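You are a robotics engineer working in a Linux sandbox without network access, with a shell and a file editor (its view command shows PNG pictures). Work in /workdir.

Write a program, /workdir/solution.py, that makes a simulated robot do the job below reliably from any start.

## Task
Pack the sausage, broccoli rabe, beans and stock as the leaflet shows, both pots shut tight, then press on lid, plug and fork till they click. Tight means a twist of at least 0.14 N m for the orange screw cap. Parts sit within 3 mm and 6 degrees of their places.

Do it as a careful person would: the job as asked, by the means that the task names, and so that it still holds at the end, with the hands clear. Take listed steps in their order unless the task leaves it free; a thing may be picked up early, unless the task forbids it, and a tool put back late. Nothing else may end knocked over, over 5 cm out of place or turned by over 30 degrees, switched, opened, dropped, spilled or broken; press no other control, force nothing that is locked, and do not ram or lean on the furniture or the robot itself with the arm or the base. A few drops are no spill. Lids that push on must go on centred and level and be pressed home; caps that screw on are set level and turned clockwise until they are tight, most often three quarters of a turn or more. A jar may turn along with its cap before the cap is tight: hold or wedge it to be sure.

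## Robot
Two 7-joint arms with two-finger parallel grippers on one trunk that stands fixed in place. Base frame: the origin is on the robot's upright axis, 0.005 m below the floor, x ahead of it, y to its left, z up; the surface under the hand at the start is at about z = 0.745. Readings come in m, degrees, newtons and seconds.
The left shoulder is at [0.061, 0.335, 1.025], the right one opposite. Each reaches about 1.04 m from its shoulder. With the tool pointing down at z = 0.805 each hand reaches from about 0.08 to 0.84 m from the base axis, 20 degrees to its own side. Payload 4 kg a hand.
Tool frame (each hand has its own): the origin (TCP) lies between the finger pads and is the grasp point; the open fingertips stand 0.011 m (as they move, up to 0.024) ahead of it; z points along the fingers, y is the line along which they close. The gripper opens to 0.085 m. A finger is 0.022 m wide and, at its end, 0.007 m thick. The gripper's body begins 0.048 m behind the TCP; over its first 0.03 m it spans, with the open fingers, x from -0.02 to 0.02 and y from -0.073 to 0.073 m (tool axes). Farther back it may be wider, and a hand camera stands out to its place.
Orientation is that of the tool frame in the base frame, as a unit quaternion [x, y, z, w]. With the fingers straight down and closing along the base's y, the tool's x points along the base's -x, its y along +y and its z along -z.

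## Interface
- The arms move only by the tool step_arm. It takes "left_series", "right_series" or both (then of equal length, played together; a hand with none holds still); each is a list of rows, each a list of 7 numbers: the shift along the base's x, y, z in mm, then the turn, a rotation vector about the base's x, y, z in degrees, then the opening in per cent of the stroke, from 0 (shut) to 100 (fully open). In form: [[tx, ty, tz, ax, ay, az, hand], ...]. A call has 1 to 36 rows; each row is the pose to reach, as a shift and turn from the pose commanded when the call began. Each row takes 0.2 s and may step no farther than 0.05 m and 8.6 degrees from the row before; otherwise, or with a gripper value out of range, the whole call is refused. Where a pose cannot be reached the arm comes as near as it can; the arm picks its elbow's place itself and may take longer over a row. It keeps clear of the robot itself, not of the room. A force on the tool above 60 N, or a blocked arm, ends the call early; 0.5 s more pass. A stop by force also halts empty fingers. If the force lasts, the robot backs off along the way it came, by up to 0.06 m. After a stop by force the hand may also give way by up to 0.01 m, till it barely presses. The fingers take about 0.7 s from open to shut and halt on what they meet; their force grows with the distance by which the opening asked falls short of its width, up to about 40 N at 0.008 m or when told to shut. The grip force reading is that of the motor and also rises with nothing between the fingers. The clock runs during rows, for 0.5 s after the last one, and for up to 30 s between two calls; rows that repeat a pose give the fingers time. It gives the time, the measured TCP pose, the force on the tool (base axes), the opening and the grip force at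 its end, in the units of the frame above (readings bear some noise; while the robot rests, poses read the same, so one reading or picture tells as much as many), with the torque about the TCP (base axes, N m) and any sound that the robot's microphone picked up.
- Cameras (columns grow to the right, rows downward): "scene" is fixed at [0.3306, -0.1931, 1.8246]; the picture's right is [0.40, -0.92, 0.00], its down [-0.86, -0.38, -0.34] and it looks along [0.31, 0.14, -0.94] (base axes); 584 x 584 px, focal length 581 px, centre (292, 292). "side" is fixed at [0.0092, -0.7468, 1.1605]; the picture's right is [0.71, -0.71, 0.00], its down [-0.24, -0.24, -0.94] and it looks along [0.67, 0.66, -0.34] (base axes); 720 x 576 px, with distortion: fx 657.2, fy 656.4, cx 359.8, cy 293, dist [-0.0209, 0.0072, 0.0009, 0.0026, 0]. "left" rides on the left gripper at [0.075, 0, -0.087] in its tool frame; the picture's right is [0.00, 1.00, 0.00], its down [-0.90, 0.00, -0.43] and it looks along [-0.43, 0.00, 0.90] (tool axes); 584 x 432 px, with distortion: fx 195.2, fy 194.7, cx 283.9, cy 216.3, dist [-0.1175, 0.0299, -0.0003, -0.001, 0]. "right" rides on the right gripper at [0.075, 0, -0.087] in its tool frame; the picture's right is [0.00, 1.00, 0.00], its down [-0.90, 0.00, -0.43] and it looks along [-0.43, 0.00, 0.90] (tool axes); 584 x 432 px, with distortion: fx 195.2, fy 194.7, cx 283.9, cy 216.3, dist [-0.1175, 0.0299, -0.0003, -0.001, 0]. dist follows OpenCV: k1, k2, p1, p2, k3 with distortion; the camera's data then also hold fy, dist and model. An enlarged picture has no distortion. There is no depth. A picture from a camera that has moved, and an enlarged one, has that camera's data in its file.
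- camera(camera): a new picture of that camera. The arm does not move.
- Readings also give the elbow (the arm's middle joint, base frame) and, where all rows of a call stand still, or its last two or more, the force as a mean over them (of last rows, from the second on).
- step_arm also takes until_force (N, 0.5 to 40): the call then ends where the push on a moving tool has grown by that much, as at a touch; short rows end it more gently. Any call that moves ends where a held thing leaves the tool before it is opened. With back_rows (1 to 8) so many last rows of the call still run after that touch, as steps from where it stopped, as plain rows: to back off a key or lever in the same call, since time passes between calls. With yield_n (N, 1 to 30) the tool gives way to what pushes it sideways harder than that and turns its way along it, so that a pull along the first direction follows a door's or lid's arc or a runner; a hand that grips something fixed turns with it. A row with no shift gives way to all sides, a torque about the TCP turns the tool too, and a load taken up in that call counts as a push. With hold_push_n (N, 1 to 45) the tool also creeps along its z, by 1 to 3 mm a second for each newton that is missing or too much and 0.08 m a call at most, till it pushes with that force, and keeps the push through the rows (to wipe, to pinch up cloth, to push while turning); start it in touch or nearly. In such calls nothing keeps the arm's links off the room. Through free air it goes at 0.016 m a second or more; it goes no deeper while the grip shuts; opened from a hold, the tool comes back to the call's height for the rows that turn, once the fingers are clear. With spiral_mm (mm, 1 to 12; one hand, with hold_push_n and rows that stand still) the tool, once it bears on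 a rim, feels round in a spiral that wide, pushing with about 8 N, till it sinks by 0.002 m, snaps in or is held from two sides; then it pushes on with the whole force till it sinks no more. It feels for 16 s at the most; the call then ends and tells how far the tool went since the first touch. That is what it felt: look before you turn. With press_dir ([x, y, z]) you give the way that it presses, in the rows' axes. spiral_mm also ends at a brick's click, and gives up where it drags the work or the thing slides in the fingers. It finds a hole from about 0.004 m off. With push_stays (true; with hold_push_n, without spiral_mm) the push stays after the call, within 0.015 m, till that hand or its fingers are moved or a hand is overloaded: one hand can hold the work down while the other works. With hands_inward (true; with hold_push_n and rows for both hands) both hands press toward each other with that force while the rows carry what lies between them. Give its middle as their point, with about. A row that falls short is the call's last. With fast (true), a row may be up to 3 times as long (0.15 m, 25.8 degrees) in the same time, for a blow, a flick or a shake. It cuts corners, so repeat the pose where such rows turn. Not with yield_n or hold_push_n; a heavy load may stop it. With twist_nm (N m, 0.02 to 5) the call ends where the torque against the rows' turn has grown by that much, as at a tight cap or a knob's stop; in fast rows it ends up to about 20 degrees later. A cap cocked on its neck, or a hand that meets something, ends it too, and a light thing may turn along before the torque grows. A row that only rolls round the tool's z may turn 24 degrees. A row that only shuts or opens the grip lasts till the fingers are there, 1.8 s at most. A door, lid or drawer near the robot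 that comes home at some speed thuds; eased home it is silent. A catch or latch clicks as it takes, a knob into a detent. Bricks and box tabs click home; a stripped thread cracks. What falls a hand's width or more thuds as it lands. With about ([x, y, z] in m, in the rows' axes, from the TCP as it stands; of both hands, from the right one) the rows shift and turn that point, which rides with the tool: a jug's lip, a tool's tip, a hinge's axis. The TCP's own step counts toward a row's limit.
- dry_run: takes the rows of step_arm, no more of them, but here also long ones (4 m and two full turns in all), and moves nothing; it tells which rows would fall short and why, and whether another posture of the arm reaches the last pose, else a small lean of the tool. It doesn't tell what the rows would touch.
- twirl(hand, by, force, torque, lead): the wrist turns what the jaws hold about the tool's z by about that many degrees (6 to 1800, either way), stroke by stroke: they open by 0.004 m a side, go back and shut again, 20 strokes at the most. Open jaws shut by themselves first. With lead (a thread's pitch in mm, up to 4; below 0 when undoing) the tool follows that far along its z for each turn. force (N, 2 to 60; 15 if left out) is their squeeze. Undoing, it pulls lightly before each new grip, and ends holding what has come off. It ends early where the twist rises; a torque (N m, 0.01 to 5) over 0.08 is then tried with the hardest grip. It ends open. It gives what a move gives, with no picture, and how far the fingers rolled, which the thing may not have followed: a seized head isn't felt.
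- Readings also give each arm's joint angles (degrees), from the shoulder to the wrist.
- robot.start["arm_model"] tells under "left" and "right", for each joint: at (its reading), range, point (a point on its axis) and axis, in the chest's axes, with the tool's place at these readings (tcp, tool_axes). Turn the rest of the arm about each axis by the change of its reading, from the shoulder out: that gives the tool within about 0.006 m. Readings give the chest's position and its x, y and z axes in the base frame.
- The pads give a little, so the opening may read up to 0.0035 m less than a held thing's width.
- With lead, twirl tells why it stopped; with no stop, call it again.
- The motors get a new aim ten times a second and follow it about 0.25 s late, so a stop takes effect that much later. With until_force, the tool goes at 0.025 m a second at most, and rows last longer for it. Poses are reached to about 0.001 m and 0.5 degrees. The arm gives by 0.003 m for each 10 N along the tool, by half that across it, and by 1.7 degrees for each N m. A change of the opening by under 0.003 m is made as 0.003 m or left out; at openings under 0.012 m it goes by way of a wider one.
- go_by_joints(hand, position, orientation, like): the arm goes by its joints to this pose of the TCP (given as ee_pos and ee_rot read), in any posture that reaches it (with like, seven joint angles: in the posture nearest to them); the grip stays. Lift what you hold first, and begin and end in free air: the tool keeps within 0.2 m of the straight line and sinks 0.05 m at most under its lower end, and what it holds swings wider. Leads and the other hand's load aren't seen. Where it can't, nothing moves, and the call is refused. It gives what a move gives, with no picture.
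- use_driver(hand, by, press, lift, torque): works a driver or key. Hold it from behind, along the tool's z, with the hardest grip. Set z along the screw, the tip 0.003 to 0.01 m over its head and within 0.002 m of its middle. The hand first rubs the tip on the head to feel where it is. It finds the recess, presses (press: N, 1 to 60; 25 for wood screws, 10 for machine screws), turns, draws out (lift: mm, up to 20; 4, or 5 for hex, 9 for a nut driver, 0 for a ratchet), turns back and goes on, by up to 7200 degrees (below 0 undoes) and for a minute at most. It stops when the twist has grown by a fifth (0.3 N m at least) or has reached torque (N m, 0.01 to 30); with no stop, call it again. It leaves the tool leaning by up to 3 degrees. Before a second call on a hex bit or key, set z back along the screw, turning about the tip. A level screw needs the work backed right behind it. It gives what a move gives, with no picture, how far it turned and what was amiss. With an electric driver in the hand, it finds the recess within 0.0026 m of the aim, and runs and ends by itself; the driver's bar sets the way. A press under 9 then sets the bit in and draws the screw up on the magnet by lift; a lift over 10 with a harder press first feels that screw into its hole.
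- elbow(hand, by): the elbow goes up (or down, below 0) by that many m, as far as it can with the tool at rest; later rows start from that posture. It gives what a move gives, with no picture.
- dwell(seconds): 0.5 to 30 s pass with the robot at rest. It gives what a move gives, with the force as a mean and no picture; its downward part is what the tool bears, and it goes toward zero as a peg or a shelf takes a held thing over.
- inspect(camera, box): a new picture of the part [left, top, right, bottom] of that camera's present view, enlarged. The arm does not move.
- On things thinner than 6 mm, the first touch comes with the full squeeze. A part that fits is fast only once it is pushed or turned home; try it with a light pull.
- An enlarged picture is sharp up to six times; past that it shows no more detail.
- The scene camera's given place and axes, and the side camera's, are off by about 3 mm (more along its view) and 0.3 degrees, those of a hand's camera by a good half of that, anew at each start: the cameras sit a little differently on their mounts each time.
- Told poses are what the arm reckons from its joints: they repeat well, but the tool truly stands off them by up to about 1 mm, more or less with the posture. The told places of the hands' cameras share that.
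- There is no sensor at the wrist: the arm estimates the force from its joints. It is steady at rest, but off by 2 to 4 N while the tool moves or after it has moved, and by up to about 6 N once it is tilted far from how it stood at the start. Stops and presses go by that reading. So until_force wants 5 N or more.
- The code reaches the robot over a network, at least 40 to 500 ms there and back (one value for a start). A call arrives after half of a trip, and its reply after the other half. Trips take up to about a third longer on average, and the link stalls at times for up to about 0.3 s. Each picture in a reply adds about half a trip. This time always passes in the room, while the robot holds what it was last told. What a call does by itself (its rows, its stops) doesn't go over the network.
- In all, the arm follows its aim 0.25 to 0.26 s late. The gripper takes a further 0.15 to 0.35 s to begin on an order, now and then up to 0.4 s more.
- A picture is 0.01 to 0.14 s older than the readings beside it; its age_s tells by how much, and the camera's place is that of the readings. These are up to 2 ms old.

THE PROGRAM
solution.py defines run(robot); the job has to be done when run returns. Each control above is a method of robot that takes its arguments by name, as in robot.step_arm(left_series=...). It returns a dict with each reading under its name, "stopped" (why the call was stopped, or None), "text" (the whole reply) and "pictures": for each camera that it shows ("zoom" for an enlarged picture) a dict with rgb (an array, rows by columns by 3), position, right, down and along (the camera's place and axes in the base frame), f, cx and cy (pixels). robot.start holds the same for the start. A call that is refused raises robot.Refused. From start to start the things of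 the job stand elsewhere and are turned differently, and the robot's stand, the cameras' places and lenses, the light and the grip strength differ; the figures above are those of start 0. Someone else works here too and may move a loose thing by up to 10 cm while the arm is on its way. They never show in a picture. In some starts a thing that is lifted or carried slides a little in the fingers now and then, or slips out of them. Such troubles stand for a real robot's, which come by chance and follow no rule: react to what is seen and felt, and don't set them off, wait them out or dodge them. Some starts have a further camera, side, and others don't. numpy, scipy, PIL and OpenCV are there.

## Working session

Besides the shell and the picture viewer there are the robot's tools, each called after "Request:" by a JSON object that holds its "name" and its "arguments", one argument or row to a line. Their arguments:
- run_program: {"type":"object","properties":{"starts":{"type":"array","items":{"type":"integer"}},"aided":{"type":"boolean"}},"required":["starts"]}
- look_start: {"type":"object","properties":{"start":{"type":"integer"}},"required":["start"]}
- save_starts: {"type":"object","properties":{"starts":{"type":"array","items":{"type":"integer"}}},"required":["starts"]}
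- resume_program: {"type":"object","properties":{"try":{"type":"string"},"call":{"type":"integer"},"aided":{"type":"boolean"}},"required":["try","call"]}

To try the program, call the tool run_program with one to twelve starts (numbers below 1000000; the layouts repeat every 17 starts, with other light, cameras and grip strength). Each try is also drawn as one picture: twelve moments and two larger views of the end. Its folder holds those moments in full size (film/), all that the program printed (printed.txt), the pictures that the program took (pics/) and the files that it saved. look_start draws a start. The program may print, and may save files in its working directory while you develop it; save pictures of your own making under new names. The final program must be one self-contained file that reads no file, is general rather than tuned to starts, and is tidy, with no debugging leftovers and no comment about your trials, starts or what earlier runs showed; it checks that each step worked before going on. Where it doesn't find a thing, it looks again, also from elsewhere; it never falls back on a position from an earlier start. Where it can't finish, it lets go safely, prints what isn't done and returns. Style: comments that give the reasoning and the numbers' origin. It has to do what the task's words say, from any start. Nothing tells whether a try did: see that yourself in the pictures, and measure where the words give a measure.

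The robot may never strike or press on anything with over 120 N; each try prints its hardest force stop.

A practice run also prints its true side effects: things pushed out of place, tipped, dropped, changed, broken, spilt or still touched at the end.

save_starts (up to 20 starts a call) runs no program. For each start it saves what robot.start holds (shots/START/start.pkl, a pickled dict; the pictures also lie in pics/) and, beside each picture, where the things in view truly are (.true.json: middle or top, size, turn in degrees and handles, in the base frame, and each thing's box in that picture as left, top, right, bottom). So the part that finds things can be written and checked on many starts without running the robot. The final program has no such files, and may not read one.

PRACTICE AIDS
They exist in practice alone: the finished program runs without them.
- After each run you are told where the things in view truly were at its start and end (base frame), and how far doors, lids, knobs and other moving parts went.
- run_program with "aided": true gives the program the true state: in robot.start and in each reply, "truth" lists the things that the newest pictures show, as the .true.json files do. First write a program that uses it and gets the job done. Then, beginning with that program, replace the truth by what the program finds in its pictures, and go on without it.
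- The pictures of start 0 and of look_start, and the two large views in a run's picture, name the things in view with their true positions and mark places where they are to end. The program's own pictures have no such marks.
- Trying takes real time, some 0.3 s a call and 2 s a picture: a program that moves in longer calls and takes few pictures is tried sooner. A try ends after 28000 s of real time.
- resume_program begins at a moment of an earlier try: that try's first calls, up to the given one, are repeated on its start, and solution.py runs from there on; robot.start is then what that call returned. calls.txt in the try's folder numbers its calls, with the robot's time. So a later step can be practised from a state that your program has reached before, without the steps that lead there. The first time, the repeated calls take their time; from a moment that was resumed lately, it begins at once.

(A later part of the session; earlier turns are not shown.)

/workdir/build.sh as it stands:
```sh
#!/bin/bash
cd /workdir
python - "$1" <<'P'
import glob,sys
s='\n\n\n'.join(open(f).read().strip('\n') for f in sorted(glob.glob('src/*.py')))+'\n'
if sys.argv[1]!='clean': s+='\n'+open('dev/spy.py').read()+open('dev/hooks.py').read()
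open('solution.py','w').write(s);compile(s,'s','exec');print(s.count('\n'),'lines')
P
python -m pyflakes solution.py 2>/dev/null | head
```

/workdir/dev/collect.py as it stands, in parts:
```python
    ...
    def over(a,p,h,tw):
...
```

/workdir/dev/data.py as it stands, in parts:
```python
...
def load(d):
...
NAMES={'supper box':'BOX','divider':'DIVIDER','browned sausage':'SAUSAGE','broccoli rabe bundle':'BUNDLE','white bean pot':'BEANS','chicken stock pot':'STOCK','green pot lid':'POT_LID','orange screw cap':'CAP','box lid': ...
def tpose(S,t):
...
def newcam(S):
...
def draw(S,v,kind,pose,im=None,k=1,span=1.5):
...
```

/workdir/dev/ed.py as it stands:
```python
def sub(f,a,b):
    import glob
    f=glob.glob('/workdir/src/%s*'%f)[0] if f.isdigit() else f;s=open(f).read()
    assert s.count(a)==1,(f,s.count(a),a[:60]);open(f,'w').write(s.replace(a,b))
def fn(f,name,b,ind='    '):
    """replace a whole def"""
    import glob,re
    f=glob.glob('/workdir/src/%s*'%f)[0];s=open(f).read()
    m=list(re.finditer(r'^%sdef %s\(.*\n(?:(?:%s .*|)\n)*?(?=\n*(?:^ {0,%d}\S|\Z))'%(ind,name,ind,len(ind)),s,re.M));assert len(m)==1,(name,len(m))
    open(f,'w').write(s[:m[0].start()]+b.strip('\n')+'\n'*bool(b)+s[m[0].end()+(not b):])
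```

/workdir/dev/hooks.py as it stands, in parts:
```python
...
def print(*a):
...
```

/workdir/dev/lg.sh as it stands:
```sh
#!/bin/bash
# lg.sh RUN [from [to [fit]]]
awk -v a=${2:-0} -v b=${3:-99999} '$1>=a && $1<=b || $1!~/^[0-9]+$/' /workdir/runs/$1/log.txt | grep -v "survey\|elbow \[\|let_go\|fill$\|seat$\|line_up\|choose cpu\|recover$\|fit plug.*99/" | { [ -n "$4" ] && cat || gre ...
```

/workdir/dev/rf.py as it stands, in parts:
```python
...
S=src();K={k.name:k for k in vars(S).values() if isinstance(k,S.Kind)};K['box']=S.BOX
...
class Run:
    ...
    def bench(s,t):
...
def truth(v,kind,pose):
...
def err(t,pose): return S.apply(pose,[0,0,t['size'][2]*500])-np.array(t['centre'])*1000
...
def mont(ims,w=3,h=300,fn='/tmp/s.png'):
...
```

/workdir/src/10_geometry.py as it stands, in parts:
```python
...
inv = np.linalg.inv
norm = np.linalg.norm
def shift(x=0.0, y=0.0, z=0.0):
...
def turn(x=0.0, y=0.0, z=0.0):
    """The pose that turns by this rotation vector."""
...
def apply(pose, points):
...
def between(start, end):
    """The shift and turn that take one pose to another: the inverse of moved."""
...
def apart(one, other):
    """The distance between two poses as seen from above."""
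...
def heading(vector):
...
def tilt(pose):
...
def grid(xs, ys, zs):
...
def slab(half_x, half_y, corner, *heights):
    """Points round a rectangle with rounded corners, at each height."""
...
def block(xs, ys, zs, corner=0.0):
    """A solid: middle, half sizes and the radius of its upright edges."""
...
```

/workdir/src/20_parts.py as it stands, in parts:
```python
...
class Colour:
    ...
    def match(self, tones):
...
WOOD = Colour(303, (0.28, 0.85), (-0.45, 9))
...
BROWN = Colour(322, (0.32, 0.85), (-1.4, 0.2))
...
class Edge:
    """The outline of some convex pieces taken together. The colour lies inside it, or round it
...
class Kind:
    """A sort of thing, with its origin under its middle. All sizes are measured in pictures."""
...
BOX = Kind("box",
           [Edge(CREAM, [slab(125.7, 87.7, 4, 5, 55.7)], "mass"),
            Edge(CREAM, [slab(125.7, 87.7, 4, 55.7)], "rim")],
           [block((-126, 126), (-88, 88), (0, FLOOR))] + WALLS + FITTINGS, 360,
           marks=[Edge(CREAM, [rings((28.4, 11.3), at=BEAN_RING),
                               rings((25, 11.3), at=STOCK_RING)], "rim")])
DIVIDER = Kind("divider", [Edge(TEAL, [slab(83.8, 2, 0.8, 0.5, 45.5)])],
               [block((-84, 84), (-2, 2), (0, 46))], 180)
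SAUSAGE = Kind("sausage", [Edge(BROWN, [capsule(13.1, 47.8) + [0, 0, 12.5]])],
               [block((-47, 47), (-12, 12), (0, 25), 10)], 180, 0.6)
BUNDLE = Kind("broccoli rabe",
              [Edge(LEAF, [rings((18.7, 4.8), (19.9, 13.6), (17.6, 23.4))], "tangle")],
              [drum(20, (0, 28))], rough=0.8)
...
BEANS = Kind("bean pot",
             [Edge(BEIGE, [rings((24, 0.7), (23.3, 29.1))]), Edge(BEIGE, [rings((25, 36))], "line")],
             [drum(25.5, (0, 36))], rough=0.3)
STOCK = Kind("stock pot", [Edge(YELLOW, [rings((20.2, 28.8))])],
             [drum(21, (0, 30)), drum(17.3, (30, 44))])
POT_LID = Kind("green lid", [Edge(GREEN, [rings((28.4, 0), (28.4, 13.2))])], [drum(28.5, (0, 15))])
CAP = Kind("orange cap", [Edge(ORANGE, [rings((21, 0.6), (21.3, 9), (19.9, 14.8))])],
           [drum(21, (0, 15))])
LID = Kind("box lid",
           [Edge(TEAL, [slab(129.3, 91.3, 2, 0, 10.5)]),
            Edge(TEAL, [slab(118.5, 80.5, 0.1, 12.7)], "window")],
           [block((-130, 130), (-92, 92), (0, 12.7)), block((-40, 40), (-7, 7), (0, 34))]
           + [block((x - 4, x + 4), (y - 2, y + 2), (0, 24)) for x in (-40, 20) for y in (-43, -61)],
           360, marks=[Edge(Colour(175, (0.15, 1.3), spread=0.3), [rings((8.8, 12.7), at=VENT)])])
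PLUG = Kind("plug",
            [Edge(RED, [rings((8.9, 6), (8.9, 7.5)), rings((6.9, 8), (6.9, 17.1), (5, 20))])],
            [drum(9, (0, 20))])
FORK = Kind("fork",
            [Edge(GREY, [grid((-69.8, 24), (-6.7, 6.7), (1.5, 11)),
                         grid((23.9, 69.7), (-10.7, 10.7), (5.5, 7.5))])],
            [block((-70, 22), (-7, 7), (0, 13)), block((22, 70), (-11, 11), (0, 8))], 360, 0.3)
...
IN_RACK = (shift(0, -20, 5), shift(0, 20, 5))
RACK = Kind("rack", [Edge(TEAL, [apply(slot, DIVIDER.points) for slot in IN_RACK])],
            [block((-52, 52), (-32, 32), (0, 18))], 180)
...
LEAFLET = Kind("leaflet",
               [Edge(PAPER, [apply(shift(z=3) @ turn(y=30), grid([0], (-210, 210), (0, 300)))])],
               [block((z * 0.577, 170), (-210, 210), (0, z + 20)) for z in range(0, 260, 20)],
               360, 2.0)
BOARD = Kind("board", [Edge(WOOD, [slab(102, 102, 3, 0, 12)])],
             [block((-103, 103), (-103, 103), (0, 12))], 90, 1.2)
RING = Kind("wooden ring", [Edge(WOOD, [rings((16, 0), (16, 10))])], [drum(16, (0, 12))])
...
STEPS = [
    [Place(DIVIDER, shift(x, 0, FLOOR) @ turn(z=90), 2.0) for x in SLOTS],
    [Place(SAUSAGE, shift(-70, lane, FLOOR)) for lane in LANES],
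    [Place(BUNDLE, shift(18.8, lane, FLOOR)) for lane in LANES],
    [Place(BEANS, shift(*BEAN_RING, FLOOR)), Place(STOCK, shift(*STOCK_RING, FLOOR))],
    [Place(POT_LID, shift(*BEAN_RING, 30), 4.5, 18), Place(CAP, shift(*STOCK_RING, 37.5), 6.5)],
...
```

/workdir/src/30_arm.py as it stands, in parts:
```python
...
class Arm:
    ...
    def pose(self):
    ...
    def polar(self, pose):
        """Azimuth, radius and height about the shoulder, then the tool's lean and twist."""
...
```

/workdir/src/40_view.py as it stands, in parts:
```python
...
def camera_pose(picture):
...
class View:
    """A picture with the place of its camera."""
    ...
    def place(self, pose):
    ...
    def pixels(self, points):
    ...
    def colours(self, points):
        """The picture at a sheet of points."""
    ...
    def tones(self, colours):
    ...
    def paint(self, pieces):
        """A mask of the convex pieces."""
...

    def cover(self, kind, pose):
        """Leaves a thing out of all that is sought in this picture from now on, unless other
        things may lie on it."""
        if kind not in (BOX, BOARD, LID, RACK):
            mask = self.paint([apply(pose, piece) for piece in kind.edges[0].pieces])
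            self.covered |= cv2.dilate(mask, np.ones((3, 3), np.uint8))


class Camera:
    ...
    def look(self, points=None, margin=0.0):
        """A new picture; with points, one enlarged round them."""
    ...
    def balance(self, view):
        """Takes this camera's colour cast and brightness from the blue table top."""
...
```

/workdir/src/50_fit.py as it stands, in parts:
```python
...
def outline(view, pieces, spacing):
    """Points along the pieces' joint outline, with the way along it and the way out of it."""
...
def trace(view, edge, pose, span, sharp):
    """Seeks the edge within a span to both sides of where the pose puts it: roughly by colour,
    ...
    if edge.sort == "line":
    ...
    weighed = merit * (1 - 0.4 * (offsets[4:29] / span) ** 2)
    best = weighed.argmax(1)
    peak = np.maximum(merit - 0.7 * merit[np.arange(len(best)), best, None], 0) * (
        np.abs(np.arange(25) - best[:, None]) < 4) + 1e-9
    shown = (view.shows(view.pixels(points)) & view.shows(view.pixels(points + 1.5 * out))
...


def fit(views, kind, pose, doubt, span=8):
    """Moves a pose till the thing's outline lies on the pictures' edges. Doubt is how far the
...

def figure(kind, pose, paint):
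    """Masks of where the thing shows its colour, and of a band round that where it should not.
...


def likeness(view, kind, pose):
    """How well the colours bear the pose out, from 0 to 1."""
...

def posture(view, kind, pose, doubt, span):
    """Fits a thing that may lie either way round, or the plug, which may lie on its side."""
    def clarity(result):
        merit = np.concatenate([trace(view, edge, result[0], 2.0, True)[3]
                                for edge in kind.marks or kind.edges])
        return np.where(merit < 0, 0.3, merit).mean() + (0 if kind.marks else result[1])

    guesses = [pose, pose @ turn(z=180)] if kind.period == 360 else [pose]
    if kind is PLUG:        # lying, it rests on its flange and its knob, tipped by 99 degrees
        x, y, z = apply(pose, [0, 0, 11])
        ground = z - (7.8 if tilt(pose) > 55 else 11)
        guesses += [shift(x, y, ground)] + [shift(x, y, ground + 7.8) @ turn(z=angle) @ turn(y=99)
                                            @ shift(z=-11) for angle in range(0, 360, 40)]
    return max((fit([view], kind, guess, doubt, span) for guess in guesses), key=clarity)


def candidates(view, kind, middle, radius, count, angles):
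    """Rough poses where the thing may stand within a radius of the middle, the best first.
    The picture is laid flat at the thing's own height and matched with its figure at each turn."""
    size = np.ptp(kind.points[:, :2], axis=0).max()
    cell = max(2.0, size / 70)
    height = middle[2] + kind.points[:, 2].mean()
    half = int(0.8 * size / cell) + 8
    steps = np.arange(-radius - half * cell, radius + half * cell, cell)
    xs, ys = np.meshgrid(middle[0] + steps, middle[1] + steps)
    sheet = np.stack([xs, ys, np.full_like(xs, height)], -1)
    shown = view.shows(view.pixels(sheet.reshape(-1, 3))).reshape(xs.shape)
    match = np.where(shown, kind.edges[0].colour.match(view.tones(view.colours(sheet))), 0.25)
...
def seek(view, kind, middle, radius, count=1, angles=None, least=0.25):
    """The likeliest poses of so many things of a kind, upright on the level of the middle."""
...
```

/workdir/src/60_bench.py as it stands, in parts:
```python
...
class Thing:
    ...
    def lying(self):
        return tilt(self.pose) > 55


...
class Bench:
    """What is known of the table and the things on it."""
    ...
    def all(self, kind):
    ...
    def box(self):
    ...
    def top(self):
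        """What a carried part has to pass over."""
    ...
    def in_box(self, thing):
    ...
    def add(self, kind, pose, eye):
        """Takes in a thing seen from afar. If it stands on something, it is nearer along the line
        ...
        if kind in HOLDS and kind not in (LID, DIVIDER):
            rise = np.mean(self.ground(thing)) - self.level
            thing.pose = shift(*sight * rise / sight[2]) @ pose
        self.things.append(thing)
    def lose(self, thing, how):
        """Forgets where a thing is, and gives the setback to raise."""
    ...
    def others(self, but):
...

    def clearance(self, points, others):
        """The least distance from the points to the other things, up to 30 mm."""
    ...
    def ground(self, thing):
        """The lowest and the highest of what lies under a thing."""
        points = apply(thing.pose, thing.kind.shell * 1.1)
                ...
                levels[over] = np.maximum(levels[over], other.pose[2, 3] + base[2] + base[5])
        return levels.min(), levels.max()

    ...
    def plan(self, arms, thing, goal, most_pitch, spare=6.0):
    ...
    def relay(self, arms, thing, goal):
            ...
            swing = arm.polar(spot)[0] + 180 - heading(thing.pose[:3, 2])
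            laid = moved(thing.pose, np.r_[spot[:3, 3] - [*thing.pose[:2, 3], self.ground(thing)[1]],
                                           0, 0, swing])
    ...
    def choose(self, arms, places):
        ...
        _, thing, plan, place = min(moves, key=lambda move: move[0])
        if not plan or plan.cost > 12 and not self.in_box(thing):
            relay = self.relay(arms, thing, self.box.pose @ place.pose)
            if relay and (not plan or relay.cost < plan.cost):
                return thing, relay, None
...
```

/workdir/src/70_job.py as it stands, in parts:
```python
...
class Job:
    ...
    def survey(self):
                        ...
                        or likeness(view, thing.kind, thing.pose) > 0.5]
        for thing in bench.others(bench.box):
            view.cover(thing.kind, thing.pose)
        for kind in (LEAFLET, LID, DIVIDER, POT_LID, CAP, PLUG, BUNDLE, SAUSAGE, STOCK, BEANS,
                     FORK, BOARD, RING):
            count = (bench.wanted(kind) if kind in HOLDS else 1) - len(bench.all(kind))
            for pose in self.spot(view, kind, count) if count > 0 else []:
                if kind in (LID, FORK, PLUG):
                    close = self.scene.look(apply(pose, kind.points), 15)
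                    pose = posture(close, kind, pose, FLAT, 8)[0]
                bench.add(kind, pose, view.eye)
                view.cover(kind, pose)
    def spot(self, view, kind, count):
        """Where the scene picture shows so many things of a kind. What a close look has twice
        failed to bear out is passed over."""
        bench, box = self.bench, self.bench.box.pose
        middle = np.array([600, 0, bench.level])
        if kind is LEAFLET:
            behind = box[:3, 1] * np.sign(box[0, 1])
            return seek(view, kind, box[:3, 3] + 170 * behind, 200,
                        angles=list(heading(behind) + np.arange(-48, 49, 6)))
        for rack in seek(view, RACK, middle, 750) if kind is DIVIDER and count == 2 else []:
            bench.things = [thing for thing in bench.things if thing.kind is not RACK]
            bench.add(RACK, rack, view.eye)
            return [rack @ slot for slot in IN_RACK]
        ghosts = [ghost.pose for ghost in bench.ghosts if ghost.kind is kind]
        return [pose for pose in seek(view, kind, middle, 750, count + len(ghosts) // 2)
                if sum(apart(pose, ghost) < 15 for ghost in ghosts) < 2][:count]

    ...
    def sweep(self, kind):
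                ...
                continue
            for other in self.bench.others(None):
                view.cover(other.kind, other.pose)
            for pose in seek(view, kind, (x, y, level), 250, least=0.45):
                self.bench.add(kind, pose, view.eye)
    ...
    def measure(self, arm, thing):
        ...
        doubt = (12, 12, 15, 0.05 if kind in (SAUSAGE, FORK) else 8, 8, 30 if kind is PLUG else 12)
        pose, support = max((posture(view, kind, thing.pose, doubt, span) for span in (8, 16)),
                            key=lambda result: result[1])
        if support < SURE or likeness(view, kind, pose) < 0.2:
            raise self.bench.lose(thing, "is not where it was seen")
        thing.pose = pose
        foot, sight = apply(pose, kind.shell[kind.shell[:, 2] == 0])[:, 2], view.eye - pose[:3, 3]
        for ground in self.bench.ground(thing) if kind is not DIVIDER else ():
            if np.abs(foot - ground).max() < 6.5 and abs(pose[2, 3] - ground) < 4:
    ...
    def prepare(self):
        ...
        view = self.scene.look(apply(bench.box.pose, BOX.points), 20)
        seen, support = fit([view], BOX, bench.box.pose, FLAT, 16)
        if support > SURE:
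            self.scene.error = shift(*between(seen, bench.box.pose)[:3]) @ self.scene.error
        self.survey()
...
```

```bash
cd /workdir && cat > /tmp/e.py <<'P'
import sys;sys.path.insert(0,'dev')
from ed import *
sub('70','''        seen, support = fit([view], BOX, bench.box.pose, FLAT, 16)
        if support > SURE:
''','''        seen, support = best(fit([view], BOX, shift(*aside) @ bench.box.pose, FLAT, 4)
                             for aside in grid(range(-15, 16, 6), range(-15, 16, 6), [0]))
        if support > 0.85:      # less, and a wall's foot may have been taken for its rim
''')
sub('50','''def figure(kind''','''def best(fits):
    return max(fits, key=lambda result: result[1])


def figure(kind''')
sub('50','''    best = weighed.argmax(1)
    peak = np.maximum(merit - 0.7 * merit[np.arange(len(best)), best, None], 0) * (
        np.abs(np.arange(25) - best[:, None]) < 4) + 1e-9''','''    top = weighed.argmax(1)
    peak = np.maximum(merit - 0.7 * merit[np.arange(len(top)), top, None], 0) * (
        np.abs(np.arange(25) - top[:, None]) < 4) + 1e-9''')
sub('70','''        pose, support = max((posture(view, kind, thing.pose, doubt, span) for span in (8, 16)),
                            key=lambda result: result[1])
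''','''        pose, support = best(posture(view, kind, thing.pose, doubt, span) for span in (8, 16))
''')
sub('70','''        for kind in (LEAFLET, LID, DIVIDER, POT_LID, CAP, PLUG, BUNDLE, SAUSAGE, STOCK, BEANS,
                     FORK, BOARD, RING):''','''        for kind in (LEAFLET, LID, DIVIDER, BOARD, POT_LID, CAP, PLUG, BUNDLE, SAUSAGE, STOCK,
                     BEANS, FORK, RING):''')
fn('40','cover','''
    def cover(self, kind, pose):
        """Leaves a thing out of all that is sought in this picture from now on, but not where
        other things may lie on it."""
        if kind not in (BOX, BOARD, RACK):
            self.covered |= cv2.dilate(np.uint8(figure(kind, pose, self.paint)[0]),
                                       np.ones((3, 3), np.uint8))
''')
P
python /tmp/e.py; sed -i 's/\bbest(/surest(/g; s/def surest(fits)/def surest(fits)/' src/50* src/70*; grep -n "surest" src/*
cat > dev/surv.py <<'P'
"""real Job.survey on stored first scene pictures"""
from rf import *
import time,types
def first_scene(d):
    L=load(d);files=sorted((f for f in glob.glob(d+'/pics/*.png') if not os.path.basename(f).startswith('000_')),key=lambda f:int(os.path.basename(f).split('_')[0]))
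    for fn,e in zip(files,[e for e in L if e['pics']]):
        if 'scene' in e['pics'] and e['truth']:
            p=dict(e['pics']['scene']);p['rgb']=cv2.imread(fn)[...,::-1].copy();return p,e['truth']
    return None,None
sc={};_seek=S.seek;lk=S.likeness;ft=S.fit
def f2(*a): r=ft(*a);f2.s=r[1];return r
def l2(v,K,P): r=lk(v,K,P);sc.setdefault(K,[]).append((r*(.5+f2.s),P));return r
S.fit=f2;S.likeness=l2
def survey(d):
    p,T=first_scene(d)
    if p is None: return
    sc.clear();c=newcam(S);c.look=lambda *a:S.View(c,p,c.error@S.camera_pose(p),[])
    j=S.Job.__new__(S.Job);j.arms=[];j.scene=c;j.bench=b=S.Bench();B=tpose(S,[t for t in T if t['name']=='supper box'][0]);b.level=B[2,3]
    v=c.look();c.balance(v);ok=j.find_box(v,(600,0),750)
    c.error=S.shift(*S.between(b.box.pose,B)[:3]);b.box.pose=B;t0=time.time();j.survey();line=os.path.basename(d)+' L%d'%(int(d.split('start')[1])%17)
    im=p['rgb'].copy();v=b.overview
    for t in b.things:
        for q in v.pixels(S.outline(v,[S.apply(t.pose,x) for x in t.kind.edges[0].pieces],3)[0]): cv2.circle(im,tuple(np.int32(q.round())),0,(255,0,255))
    for t in T:
        if t['name'] in NAMES:
            k=getattr(S,NAMES[t['name']]);e=min([err(t,x.pose) for x in b.all(k)]+[np.ones(3)*999],key=S.norm)
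            if S.norm(e)>7: line+=' %s%s'%(k.name[:5],np.int32(e).tolist())
    for k in (S.LEAFLET,S.BOARD,S.RACK):
        if not b.all(k): line+=' no '+k.name
    for k,r in sc.items():
        got=[x.pose for x in b.all(k)]
        if got and k in S.HOLDS:
            lo=min(max([s for s,P in r if S.apart(P,Q)<20]+[0]) for Q in got);hi=max([s for s,P in r if all(S.apart(P,Q)>20 for Q in got)]+[0])
            if lo-hi<.25: line+=' %s %d(%d'%(k.name[:4],100*lo,100*hi)
    print(line,'%.0fs'%(time.time()-t0),flush=True);return im,b,T
if __name__=='__main__':
    seen=set();ims=[]
    for pat in sys.argv[1:] or ['0']:
        for d in sorted(glob.glob('/workdir/runs/%s*'%pat))[::-1]:
            if d.split('start')[1] in seen or not os.path.exists(d+'/spy.pkl'): continue
            r=survey(d)
            if r: seen.add(d.split('start')[1]);ims.append(r[0])
    mont(ims[:2],2,584)
P
cd dev; export OMP_NUM_THREADS=1; python surv.py
```

```text
src/50_fit.py:88:def surest(fits):
src/70_job.py:197:        pose, support = surest(posture(view, kind, thing.pose, doubt, span) for span in (8, 16))
src/70_job.py:510:        seen, support = surest(fit([view], BOX, shift(*aside) @ bench.box.pose, FLAT, 4)
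021_start7 L7 sausa[0, -3, -6] 9s
021_start3 L3 sausa[3, 0, -6] sausa[-78, 61, -6] saus 41(30 9s
021_start2 L2 sausa[2, 2, -6] sausa[2, 1, -6] 8s
021_start0 L0 9s
018_start116 L14 bean 44(21 9s
018_start115 L13 orang[2, 7, 0] 9s
018_start112 L10 sausa[-2, -1, -6] 10s
018_start111 L9 brocc[4, 0, -5] 8s
018_start107 L5 bean [-9, 8, 0] oran 39(16 9s
018_start106 L4 brocc[1, -3, -6] 9s
018_start101 L16 sausa[2, -2, -6] sausa[3, -1, -6] 9s
017_start103 L1 sausa[2, -3, -6] bean [6, -8, 0] 9s
```

```bash
cd /workdir/dev; export OMP_NUM_THREADS=1; cat > /tmp/t.py <<'P'
import sys;sys.path.insert(0,'/workdir/dev')
from surv import *
im,b,T=survey('/workdir/runs/021_start3')
for s,P in sc[S.SAUSAGE]: print(round(s,2),P[:3,3],S.heading(P[:3,0]))
for t in T:
    if 'saus' in t['name']: print(t['centre'],t['yaw'],t['tilt'])
v=b.overview;c=np.int32(v.pixels(b.all(S.BOARD)[0].pose[None,:3,3])[0])
x0,y0=max(c[0]-110,0),max(c[1]-110,0)
mont([cv2.resize(i[y0:y0+220,x0:x0+220],None,fx=3,fy=3,interpolation=cv2.INTER_CUBIC) for i in (im,v.picture['rgb'])],2,600)
P
python /tmp/t.py
```

```text
021_start3 L3 sausa[3, 0, -6] sausa[-78, 61, -6] saus 41(30 10s
1.21 [ 406.1 -341.2  745. ] 126.95741505314322
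0.93 [ 551.2 -193.4  745. ] 149.6971763971014
0.31 [ 644.3 -257.5  745. ] 88.12897538753953
0.42 [500.9 455.1 745. ] 178.9575389264294
0.25 [-127.1  165.3  745. ] 150.42244506071515
0.19 [-111.8  211.8  745. ] 114.30158964947204
[0.405, -0.342, 0.758] 127.0 0
[0.545, -0.193, 0.77] 150.0 0
[0.627, -0.255, 0.77] -90.0 0
```

View /tmp/s.png

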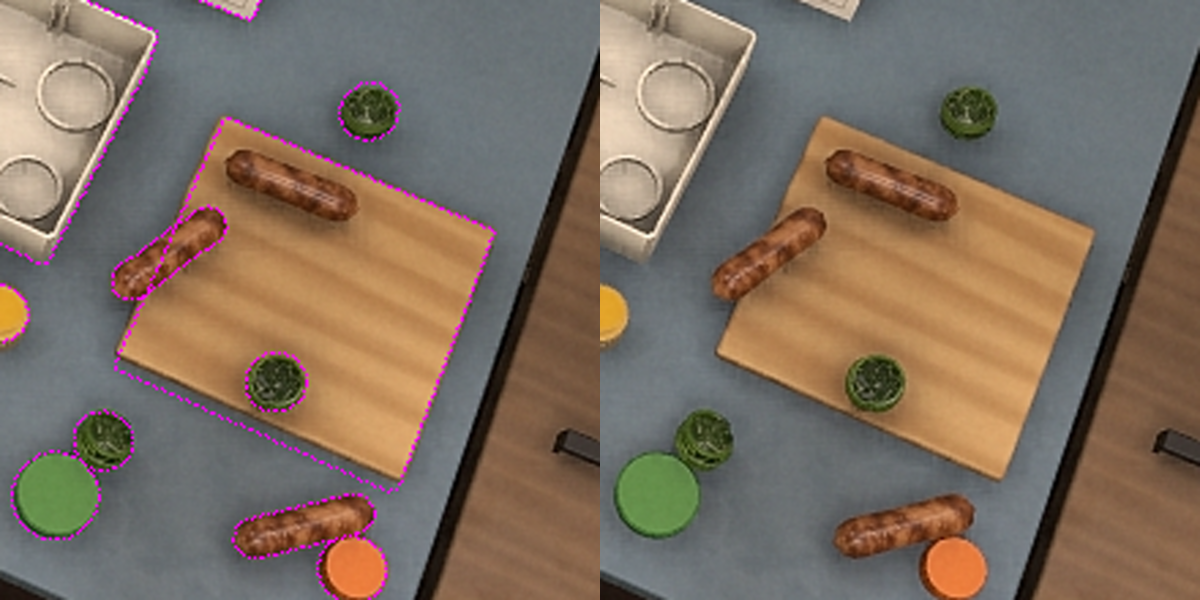

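```bash
cd /workdir/dev; export OMP_NUM_THREADS=1; cat > /tmp/t.py <<'P'
import sys;sys.path.insert(0,'/workdir/dev')
from surv import *
seen=set()
for d in sorted(glob.glob('/workdir/runs/0*'))[::-1]:
    if d.split('start')[1] in seen or not os.path.exists(d+'/spy.pkl'): continue
    p,T=first_scene(d)
    if p is None: continue
    seen.add(d.split('start')[1])
    c=newcam(S);v=S.View(c,p,S.camera_pose(p),[]);c.balance(v);B=tpose(S,[t for t in T if t['name']=='supper box'][0])
    bd=S.seek(v,S.BOARD,[600,0,B[2,3]],750)[0]
    def st(m):
        t=v.tones(v.rgb[m>0]);h=np.degrees(np.arctan2(t[:,1],t[:,0]))%360;s=np.hypot(t[:,0],t[:,1])
        return 'h %s s %s l %s br %.2f'%(np.int32(np.percentile(h,[10,50,90])),np.int32(100*np.percentile(s,[10,50,90])),np.int32(100*np.percentile(t[:,2],[10,50,90])),S.BROWN.match(t).mean())
    ms=v.paint([S.apply(tpose(S,t),S.SAUSAGE.points) for t in T if 'saus' in t['name']])
    mo=v.paint([S.apply(tpose(S,t),getattr(S,NAMES[t['name']]).points) for t in T if t['name'] in NAMES])
    mb=cv2.erode(v.paint([S.apply(bd,S.BOARD.points)])&(1-mo),np.ones((15,15),np.uint8))
    print(d[-3:],'board',st(mb),'| saus',st(cv2.erode(ms,np.ones((7,7),np.uint8))),[t['size'] for t in T if 'board' in t['name']])
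print(sorted({t['name'] for t in T}))
P
python /tmp/t.py
```

```text
rt7 board h [300 301 302] s [40 42 46] l [15 23 29] br 0.00 | saus h [315 321 328] s [36 45 58] l [-36 -11   8] br 0.93 []
rt3 board h [300 302 304] s [42 44 48] l [ 9 19 29] br 0.00 | saus h [315 320 328] s [38 51 67] l [-50 -22   2] br 0.93 []
rt2 board h [300 301 302] s [40 42 47] l [17 24 31] br 0.00 | saus h [307 315 325] s [23 53 67] l [-49 -22   0] br 0.69 []
rt0 board h [300 302 304] s [42 44 48] l [14 22 30] br 0.00 | saus h [313 318 329] s [34 54 71] l [-64 -31  -3] br 0.84 []
116 board h [299 300 302] s [41 43 47] l [11 19 25] br 0.00 | saus h [312 317 325] s [40 57 74] l [-70 -38  -7] br 0.88 []
115 board h [300 301 303] s [39 42 46] l [19 26 32] br 0.00 | saus h [313 319 327] s [34 53 69] l [-63 -29   3] br 0.82 []
112 board h [300 301 302] s [36 39 42] l [ 5 11 17] br 0.00 | saus h [312 317 328] s [33 55 72] l [-82 -41  -4] br 0.82 []
111 board h [300 301 303] s [39 42 46] l [17 25 30] br 0.00 | saus h [314 318 326] s [42 54 68] l [-53 -27   1] br 0.94 []
107 board h [300 301 302] s [38 40 44] l [15 22 29] br 0.00 | saus h [313 318 326] s [38 55 69] l [-66 -32   0] br 0.91 []
106 board h [300 301 302] s [40 43 47] l [20 28 34] br 0.00 | saus h [314 318 327] s [38 53 66] l [-66 -27   7] br 0.91 []
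101 board h [300 301 302] s [39 42 46] l [17 24 30] br 0.00 | saus h [314 319 326] s [40 51 62] l [-53 -23   1] br 0.97 []
103 board h [299 301 303] s [42 44 49] l [16 23 30] br 0.00 | saus h [312 318 327] s [38 53 68] l [-74 -31   3] br 0.85 []
['box lid', 'broccoli rabe bundle', 'browned sausage', 'chicken stock pot', 'divider', 'green pot lid', 'orange screw cap', 'supper box', 'travel fork', 'vent plug', 'white bean pot']
```

```bash
cd /workdir/dev; export OMP_NUM_THREADS=1; cat > /tmp/t.py <<'P'
import sys;sys.path.insert(0,'/workdir/dev')
from surv import *
cd=S.candidates
def c2(v,K,*a):
    r=cd(v,K,*a)
    if K is S.SAUSAGE:
        import copy;c2.v=copy.copy(v);c2.v.covered=v.covered.copy();c2.r=r
    return r
S.candidates=c2
im,b,T=survey('/workdir/runs/021_start3');v=c2.v
for P in c2.r: print(P[:3,3],S.heading(P[:3,0]),lk(v,S.SAUSAGE,P))
tr=S.trace
def t2(v,e,P,span,sharp):
    r=tr(v,e,P,span,sharp);print(span,sharp,P[:3,3],S.heading(P[:3,0]),len(r[3]),(r[3]>.3).mean(),np.abs(r[2]).mean());return r
S.trace=t2
P=min(c2.r,key=lambda P:S.norm(P[:2,3]-[627,-255]));ft([v],S.SAUSAGE,P,(20,20,.5,.01,.01,10),8)
m=S.BROWN.match(v.tones(v.rgb));mont([np.dstack([m*255,v.covered*255,m*0])],1,584)
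P
python /tmp/t.py
```

```text
021_start3 L3 sausa[3, 0, -6] sausa[-78, 61, -6] saus 41(30 10s
[ 404. -342.  745.] 126.0 0.81821126
[ 552. -194.  745.] 150.0 0.68313974
[ 638. -258.  745.] 90.0 0.5775413
[508. 456. 745.] 174.0 0.42799014
[-130.  166.  745.] 150.0 0.41714957
[-110.  218.  745.] 114.00000000000001 0.36878964
8 False [ 638. -258.  745.] 90.0 92 0.9456521739130435 2.3983382091472585
8 False [ 639.  -258.7  745. ] 90.85639056701841 92 0.9021739130434783 2.3725669741664785
4 False [ 639. -259.  745.] 90.76772745344883 92 0.391304347826087 1.6765897606939486
5.059900623840702 True [ 639.4 -259.4  745. ] 90.08609849724839 92 0.8152173913043478 3.7497947678871593
4.059900623840702 True [ 643.1 -259.9  745. ] 88.12994202823059 92 0.7391304347826086 2.2946985217318536
4.059900623840702 True [ 644. -259.  745.] 88.00546949959855 92 0.8152173913043478 2.103183818760376
```

```bash
cd /workdir/dev; export OMP_NUM_THREADS=1; cat > /tmp/t.py <<'P'
import sys;sys.path.insert(0,'/workdir/dev')
from surv import *
seen=set();ims=[]
for d in sorted(glob.glob('/workdir/runs/0*'))[::-1]:
    if d.split('start')[1] in seen or not os.path.exists(d+'/spy.pkl'): continue
    p,T=first_scene(d)
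    if p is None: continue
    seen.add(d.split('start')[1])
    c=newcam(S);v=S.View(c,p,S.camera_pose(p),[]);c.balance(v);B=tpose(S,[t for t in T if t['name']=='supper box'][0])
    bd=S.seek(v,S.BOARD,[600,0,B[2,3]],750)[0]
    xs,ys=np.meshgrid(np.arange(-125,125.),np.arange(-125,125.));im=np.uint8(v.colours(S.apply(bd,np.stack([xs,ys,xs*0+12],-1))))
    cv2.rectangle(im,(23,23),(227,227),(255,0,255));cv2.putText(im,d[-3:],(100,120),0,.5,(0,0,0));ims.append(im)
mont(ims,4,250)
P
python /tmp/t.py
```

```text
(no output)
```

View /tmp/s.png

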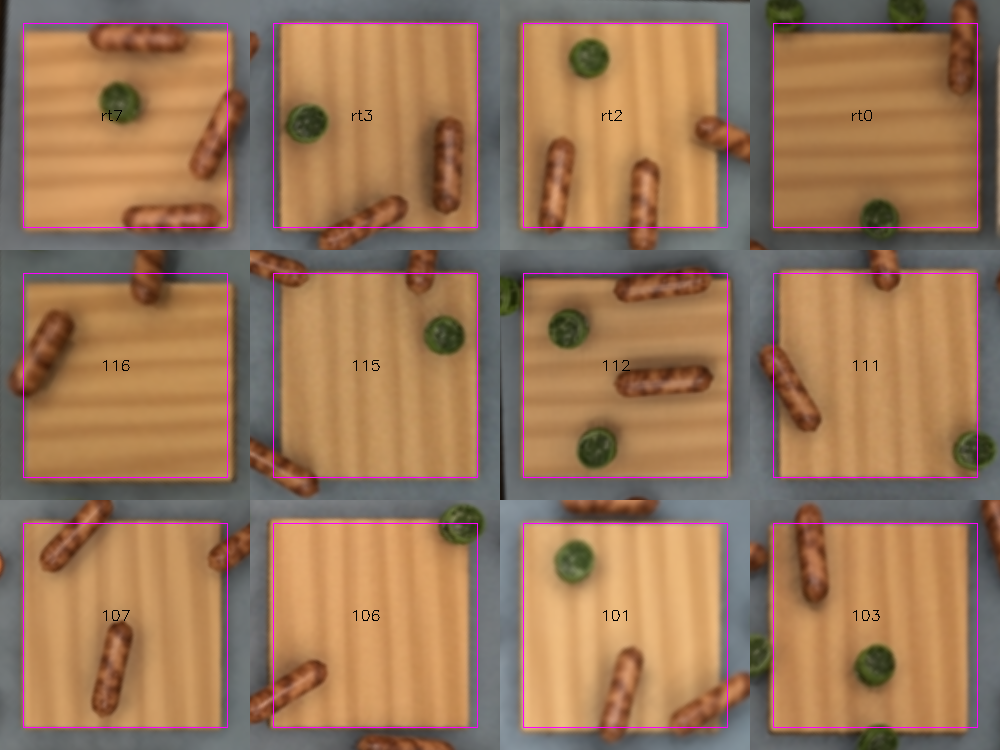

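```bash
cd /workdir && cat > /tmp/e.py <<'P'
import sys;sys.path.insert(0,'dev')
from ed import *
sub('20','''BOARD = Kind("board", [Edge(WOOD, [slab(102, 102, 3, 0, 12)])],
             [block((-103, 103), (-103, 103), (0, 12))], 90, 1.2)''','''BOARD = Kind("board", [Edge(WOOD, [slab(104, 98, 3, 0, 12)])],
             [block((-104, 104), (-98, 98), (0, 12))], 180, 1.2)''')
fn('50','posture','''
def posture(view, kind, pose, doubt, span):
    """Fits a thing whose outline leaves its turn in doubt, or the plug, which may lie on its
    side."""
    def clarity(result):
        merit = np.concatenate([trace(view, edge, result[0], 2.0, True)[3]
                                for edge in kind.marks or kind.edges])
        return np.where(merit < 0, 0.3, merit).mean() + (0 if kind.marks else result[1])

    guesses = [pose] + [pose @ turn(z=kind.period / 2)] * (kind in (BOX, LID, FORK, BOARD))
    if kind is PLUG:        # lying, it rests on its flange and its knob, tipped by 99 degrees
        x, y, z = apply(pose, [0, 0, 11])
        ground = z - (7.8 if tilt(pose) > 55 else 11)
        guesses += [shift(x, y, ground)] + [shift(x, y, ground + 7.8) @ turn(z=angle) @ turn(y=99)
                                            @ shift(z=-11) for angle in range(0, 360, 40)]
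    return max((fit([view], kind, guess, doubt, span) for guess in guesses), key=clarity)


def leaning(view, kind, pose):
    """Poses that look much like this one: of a thing that fell and came to rest on something."""
    middle = shift(z=kind.height / 2)
    sight = view.eye - (pose @ middle)[:3, 3]
    for rise, slope in ((0, 0), (25, 0), (50, 0), (15, 25), (30, 50)):
        for side in range(0, 360 if slope else 1, 180 if kind.period else 60):
            yield (shift(*sight * rise / sight[2]) @ pose @ middle
                   @ turn(*apply(turn(z=side), [0, slope, 0])) @ inv(middle))
''','')
fn('50','seek','''
def seek(view, kind, middle, radius, count=1, angles=None, least=0.25, closer=None):
    """The likeliest poses of so many things of a kind, on the level of the middle. Closer gives
    an enlarged picture of a candidate, in which to judge it."""
    span = 8 if np.ptp(kind.points) < 150 else 16 if np.ptp(kind.points) < 300 else 32
    rated = []
    for rough in candidates(view, kind, np.asarray(middle), radius, count + 3, angles):
        close = closer(kind, rough) if closer else view
        pose, support = posture(close, kind, rough, (20, 20, 0.5, 0.01, 0.01, 10), span)
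        rated.append((likeness(close, kind, pose) * (0.5 + support), pose))
        if sum(score > 0.8 for score, _ in rated) == count:      # nothing else scores over 0.45
            break
    poses = []
    for score, pose in sorted(rated, key=lambda pair: -pair[0]):
        if score > least and all(apart(pose, other) > 20 for other in poses):
            poses.append(pose)
    return poses[:count]
''','')
sub('70','''            for pose in self.spot(view, kind, count) if count > 0 else []:
                if kind in (LID, FORK, PLUG):
                    close = self.scene.look(apply(pose, kind.points), 15)
                    pose = posture(close, kind, pose, FLAT, 8)[0]
                bench''','''            for pose in self.spot(view, kind, count) if count > 0 else []:
                bench''')
sub('70','''        for thing in bench.others(bench.box):
            view.cover(thing.kind, thing.pose)
        for kind in (LEAFLET''','''        bench.mask(view)
        for kind in (LEAFLET''')
sub('70','''            for other in self.bench.others(None):
                view.cover(other.kind, other.pose)
            for pose in seek(view, kind, (x, y, level), 250, least=0.45):''','''            for pose in seek(self.bench.mask(view), kind, (x, y, level), 250, least=0.45):''')
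sub('70','''        failed to bear out is passed over."""
''','''        failed to bear out is passed over."""
        def closer(kind, pose):
            return bench.mask(self.scene.look(apply(pose, kind.points), 25))

''')
sub('70','''        for rack in seek(view, RACK, middle, 750) if kind is DIVIDER and count == 2 else []:
            bench.things = [thing for thing in bench.things if thing.kind is not RACK]
            bench.add(RACK, rack, view.eye)
            return [rack @ slot for slot in IN_RACK]
''','''        if kind is DIVIDER and count == 2:
            for rack in seek(view, RACK, middle, 750, closer=closer):
                bench.things = [thing for thing in bench.things if thing.kind is not RACK]
                bench.add(RACK, rack, view.eye)
                return [rack @ slot for slot in IN_RACK]
''')
sub('70','''        return [pose for pose in seek(view, kind, middle, 750, count + len(ghosts) // 2)
                if sum(apart(pose, ghost) < 15 for ghost in ghosts) < 2][:count]''','''        poses = seek(view, kind, middle, 750, count + len(ghosts) // 2, closer=closer)
        return [pose for pose in poses if sum(apart(pose, ghost) < 15 for ghost in ghosts) < 2][:count]''')
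sub('60','''    def clearance(self, points, others):''','''    def mask(self, view, but=None):
        """Leaves all that is known out of a picture."""
        for thing in self.others(but):
            view.cover(thing.kind, thing.pose)
        return view

    def clearance(self, points, others):''')
sub('60','''        """The lowest and the highest of what lies under a thing."""''','''        """The level of what lies under a thing, at points all round it."""''')
sub('60','''        return levels.min(), levels.max()''','''        return levels''')
sub('60','''            rise = np.mean(self.ground(thing)) - self.level
''','''            ground = self.ground(thing)
            rise = max(np.median(ground), ground.mean()) - self.level
''')
sub('60','''self.ground(thing)[1]],''','''self.ground(thing).max()],''')
sub('70','''        for ground in self.bench.ground(thing) if kind is not DIVIDER else ():''','''        for ground in np.unique(self.bench.ground(thing)) if kind is not DIVIDER else ():''')
sub('60','''        return tilt(self.pose) > 55''','''        return not self.kind.period and tilt(self.pose) > 55''')
sub('70','''        if support < SURE or likeness(view, kind, pose) < 0.2:
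            raise self.bench.lose(thing, "is not where it was seen")
        thing.pose = pose
''','''        if support < SURE + 0.1 and kind not in (DIVIDER, LID):
            view = self.bench.mask(self.look_at(arm, kind, thing.pose, 40), thing)
            pose, support = surest([(pose, support)] + [
                fit([view], kind, guess, doubt, 16)
                for rough in candidates(view, kind, thing.pose[:3, 3], 40, 1, None)
                for guess in leaning(view, kind, rough)])
        if support < SURE or likeness(view, kind, pose) < 0.2:
            raise self.bench.lose(thing, "is not where it was seen")
        thing.pose = pose
''')
sub('60','''        if not plan or plan.cost > 12 and not self.in_box(thing):
            relay = self.relay(arms, thing, self.box.pose @ place.pose)
''','''        # A bundle's outline does not tell how it is tipped, so off an edge it first goes on the flat.
        if plan and thing.kind is BUNDLE and np.ptp(self.ground(thing)) > 2:
            plan.cost += 100 * (np.median(self.ground(thing)) < self.ground(thing).max())
        if not plan or plan.cost > 12 and not self.in_box(thing):
            relay = self.relay(arms, thing, self.box.pose @ place.pose)
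''')
P
python /tmp/e.py; ./build.sh dev; dev/lg.sh 021_start3 0 9999 fit | grep -n "sausage" | tail -30
```

```text
1943 lines
119: 358 fit sausage #183 1 span 8 sup 0.95 d [0.3 -0.5 0 0 0 -0.6] err [0 -0.3 0.5] yaw -1 tilt 0/0
122: 377 pick ===== sausage right cost 13.94 [16.7 615.3 780.7 9.8 -1.7 80.1] [31.6 709.7 787.6 8.1 -5.8 54.3]
123: 396 fit sausage #197 1 span 8 sup 0.41 d [4.3 3.3 3.3 -0.5 0 8.7] err [7.4 -17.9 -29.2] yaw 10 tilt 0/63
124: 396 fit sausage #197 1 span 16 sup 0.42 d [4.4 3.4 2.7 -0.4 0 8.8] err [7.4 -17.8 -29.8] yaw 11 tilt 0/63
125: 396 PRINT Setback: the sausage is not where it was seen
127: 416 pick ===== sausage right cost 13.95 [16.7 615.5 780.7 9.9 -1.7 80.4] [31.6 709.7 787.6 8.1 -5.8 54.3]
128: 433 fit sausage #212 1 span 8 sup 0.41 d [4.1 3.5 3.7 -0.4 0 7.9] err [7.3 -18.0 -28.8] yaw 10 tilt 0/63
129: 433 fit sausage #212 1 span 16 sup 0.43 d [4.5 3.7 2.9 -0.5 -0.1 8.6] err [7.6 -17.8 -29.6] yaw 11 tilt 0/63
130: 433 PRINT Setback: the sausage is not where it was seen
131: 443 pick ===== sausage right cost 8.09 [110.7 530.1 776.9 0 0 38.6] [33.4 723.8 785.9 -4.3 -5.6 52.5]
132: 458 fit sausage #221 1 span 8 sup 0.2 d [0.1 0.6 0.9 -0.1 -0.1 1.9] err [-686.0 90.7 -2.8] yaw 65 tilt 0/0
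133: 458 fit sausage #221 1 span 16 sup 0.2 d [0.1 0.6 0.9 -0.1 -0.1 1.9] err [-686.0 90.7 -2.8] yaw 65 tilt 0/0
134: 458 PRINT Setback: the sausage is not where it was seen
136: 485 pick ===== sausage right cost 13.96 [16.7 615.7 780.7 9.9 -1.6 80.5] [31.6 709.7 787.6 8.1 -5.8 54.3]
137: 502 fit sausage #236 1 span 8 sup 0.44 d [4.4 3.6 2.9 -0.4 0 8.5] err [7.6 -17.7 -29.6] yaw 11 tilt 0/63
138: 502 fit sausage #236 1 span 16 sup 0.45 d [4.4 3.7 2.7 -0.4 -0.1 8.6] err [7.7 -17.7 -29.8] yaw 11 tilt 0/63
139: 502 PRINT Setback: the sausage is not where it was seen
141: 523 pick ===== sausage right cost 13.96 [16.7 616.1 780.7 9.9 -1.7 80.4] [31.6 709.7 787.6 8.1 -5.8 54.3]
142: 540 fit sausage #251 1 span 8 sup 0.42 d [3.5 2.9 3.8 -0.4 0 7.7] err [7.2 -18.2 -28.7] yaw 10 tilt 0/63
143: 540 fit sausage #251 1 span 16 sup 0.44 d [3.6 3.0 3.3 -0.4 -0.1 8.0] err [7.3 -18.1 -29.2] yaw 10 tilt 0/63
144: 540 PRINT Setback: the sausage is not where it was seen
145: 549 pick ===== sausage left cost 5.99 [14.0 515.6 776.9 0 0 -15.1] [-23.3 660.4 788.1 0 0 -70.7]
146: 556 fit sausage #258 1 span 8 sup 0.36 d [-5.3 0.2 3.4 0 -0.3 -0.1] err [-4.2 379.1 -0.4] yaw -87 tilt 0/0
147: 556 fit sausage #258 1 span 16 sup 0.43 d [-0.8 8.3 0.5 0 1.8 0.1] err [0.8 387.2 -3.3] yaw -87 tilt 2/0
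148: 556 PRINT Setback: the sausage is not where it was seen
149: 561 pick ===== sausage left cost 5.99 [14.0 515.6 776.9 0 0 -15.1] [-23.3 660.4 788.1 0 0 -70.7]
150: 568 fit sausage #264 1 span 8 sup 0.36 d [-5.3 0.2 3.8 0 -0.2 -0.1] err [-4.1 379.1 0] yaw -87 tilt 0/0
151: 568 fit sausage #264 1 span 16 sup 0.4 d [-3.3 8.4 0.5 0 1.4 0.1] err [-1.7 387.2 -3.2] yaw -87 tilt 1/0
152: 568 PRINT Setback: the sausage is not where it was seen
153: 574 PRINT Not done: sausage broccoli rabe broccoli rabe broccoli rabe bean pot stock pot green lid orange cap box lid plug fork
```

```bash
cd /workdir && cat > /tmp/e.py <<'P'
import sys;sys.path.insert(0,'dev')
from ed import *
sub('60','''        if plan and thing.kind is BUNDLE and np.ptp(self.ground(thing)) > 2:
            plan.cost += 100 * (np.median(self.ground(thing)) < self.ground(thing).max())
''','''        ground = self.ground(thing)
        if plan and thing.kind is BUNDLE and np.percentile(ground, 40) < ground.max():
            plan.cost += 100
''')
P
python /tmp/e.py; cd dev; export OMP_NUM_THREADS=1; cat > /tmp/t.py <<'P'
import sys;sys.path.insert(0,'/workdir/dev')
from rf import *
import time
R=Run('021_start3');v=R.view(197);r=v.r;k=S.SAUSAGE;t0=time.time()
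res=[]
for rough in S.candidates(v,k,r['guess'][:3,3],40,1,None):
    for g in S.leaning(v,k,rough):
        P,s=S.fit([v],k,g,r['doubt'],16);t=truth(v,k,P);print(round(s,2),err(t,P),round(S.tilt(P)),t['tilt'],round(S.likeness(v,k,P),2));res.append((P,s))
P,s=S.surest(res);P,s=S.fit([v],k,P,r['doubt'],4);print(s,err(t,P),S.tilt(P),time.time()-t0)
b,arms=R.bench(377);th=min(b.all(k),key=lambda x:S.apart(x.pose,P));th.pose=P
t0=time.time();x=b.choose(arms,[p for p in S.STEPS[1] if p not in b.packed]);p=x[1];print(x[0] is th,p and (p.cost,p.arm.side,p.arm.polar(p.take@p.grip),p.arm.polar(p.leave@p.grip)),x[2] is not None,time.time()-t0)
mont([draw(S,v,k,P)],1,432)
P
python /tmp/t.py
```

```text
0.43 [  7.6 -17.6 -31.1] 0 63 0.56
0.42 [  5.3 -21.1  -4.1] 0 63 0.47
0.42 [  0.1 -11.3  24.7] 0 63 0.39
0.45 [  5.4 -15.1 -15.3] 25 63 0.52
0.42 [  5.8 -17.6 -21.2] 24 63 0.61
0.53 [ 1.1 -7.2  4.5] 50 63 0.55
0.68 [  2.4 -10.6  -1.3] 51 63 0.63
0.6666666666666666 [  2.4 -10.1  -0.4] 51.253092937237284 0.1991884708404541
True (np.float64(14.174728173744992), 'right', array([ 20.2, 623.5, 823. ,  51.3,  -0. , -89.9]), array([ 31.8, 711.3, 788.1,  -0. ,  -0. ,  54.1])) True 0.329878568649292
```

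View /tmp/s.png

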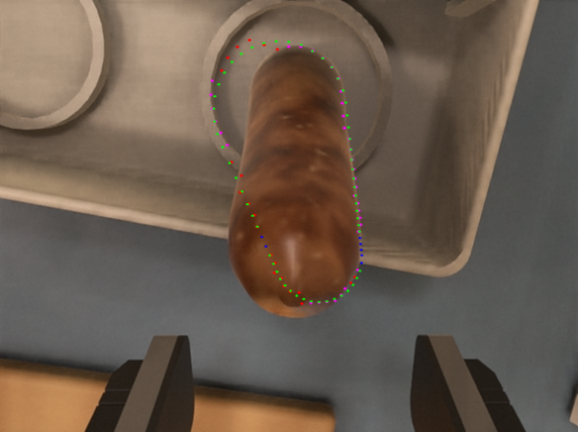

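```bash
cd /workdir/dev; export OMP_NUM_THREADS=1; cat > /tmp/t.py <<'P'
import sys;sys.path.insert(0,'/workdir/dev')
from rf import *
R=Run('021_start3');v=R.view(197);r=v.r;k=S.SAUSAGE
for doubt in (r['doubt'],(20,20,30,.05,20,30),(20,20,30,20,20,20)):
  res=[]
  for rough in S.candidates(v,k,r['guess'][:3,3],40,1,None):
    print(S.heading(rough[:3,0]),truth(v,k,rough)['yaw'])
    for g in S.leaning(v,k,rough):
        P=g;o=[]
        for span in (16,8,8):
            P,s=S.fit([v],k,P,doubt,span);o.append(round(s,2))
        t=truth(v,k,P);res.append((P,s))
        if s>.5: print(o,err(t,P),round(S.tilt(P)),round(S.likeness(v,k,P),2))
P,s=S.surest(res)
m=S.BROWN.match(v.tones(v.rgb))
mont([draw(S,v,k,P),np.dstack([m*255]*3)],2,332)
P
python /tmp/t.py
```

```text
102.0 -85.0
[np.float64(0.53), np.float64(0.63), np.float64(0.97)] [-0.6  0.1  2.2] 64 0.75
[np.float64(0.68), np.float64(0.66), np.float64(0.64)] [  2.5 -10.1  -0.4] 51 0.61
102.0 -85.0
[np.float64(0.58), np.float64(0.61), np.float64(0.63)] [  7.  -12.6 -43.5] 34 0.66
[np.float64(0.95), np.float64(0.97), np.float64(0.97)] [-0.6  0.2  2. ] 64 0.75
[np.float64(0.64), np.float64(0.64), np.float64(0.66)] [  2.1 -10.1   1.9] 52 0.61
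102.0 -85.0
[np.float64(0.6), np.float64(0.65), np.float64(0.66)] [  6.6 -12.6 -42.6] 34 0.67
[np.float64(0.97), np.float64(0.97), np.float64(0.95)] [-0.6  0.2  1.7] 64 0.75
[np.float64(0.65), np.float64(0.66), np.float64(0.7)] [ 1.9 -9.9  2.2] 53 0.61
```

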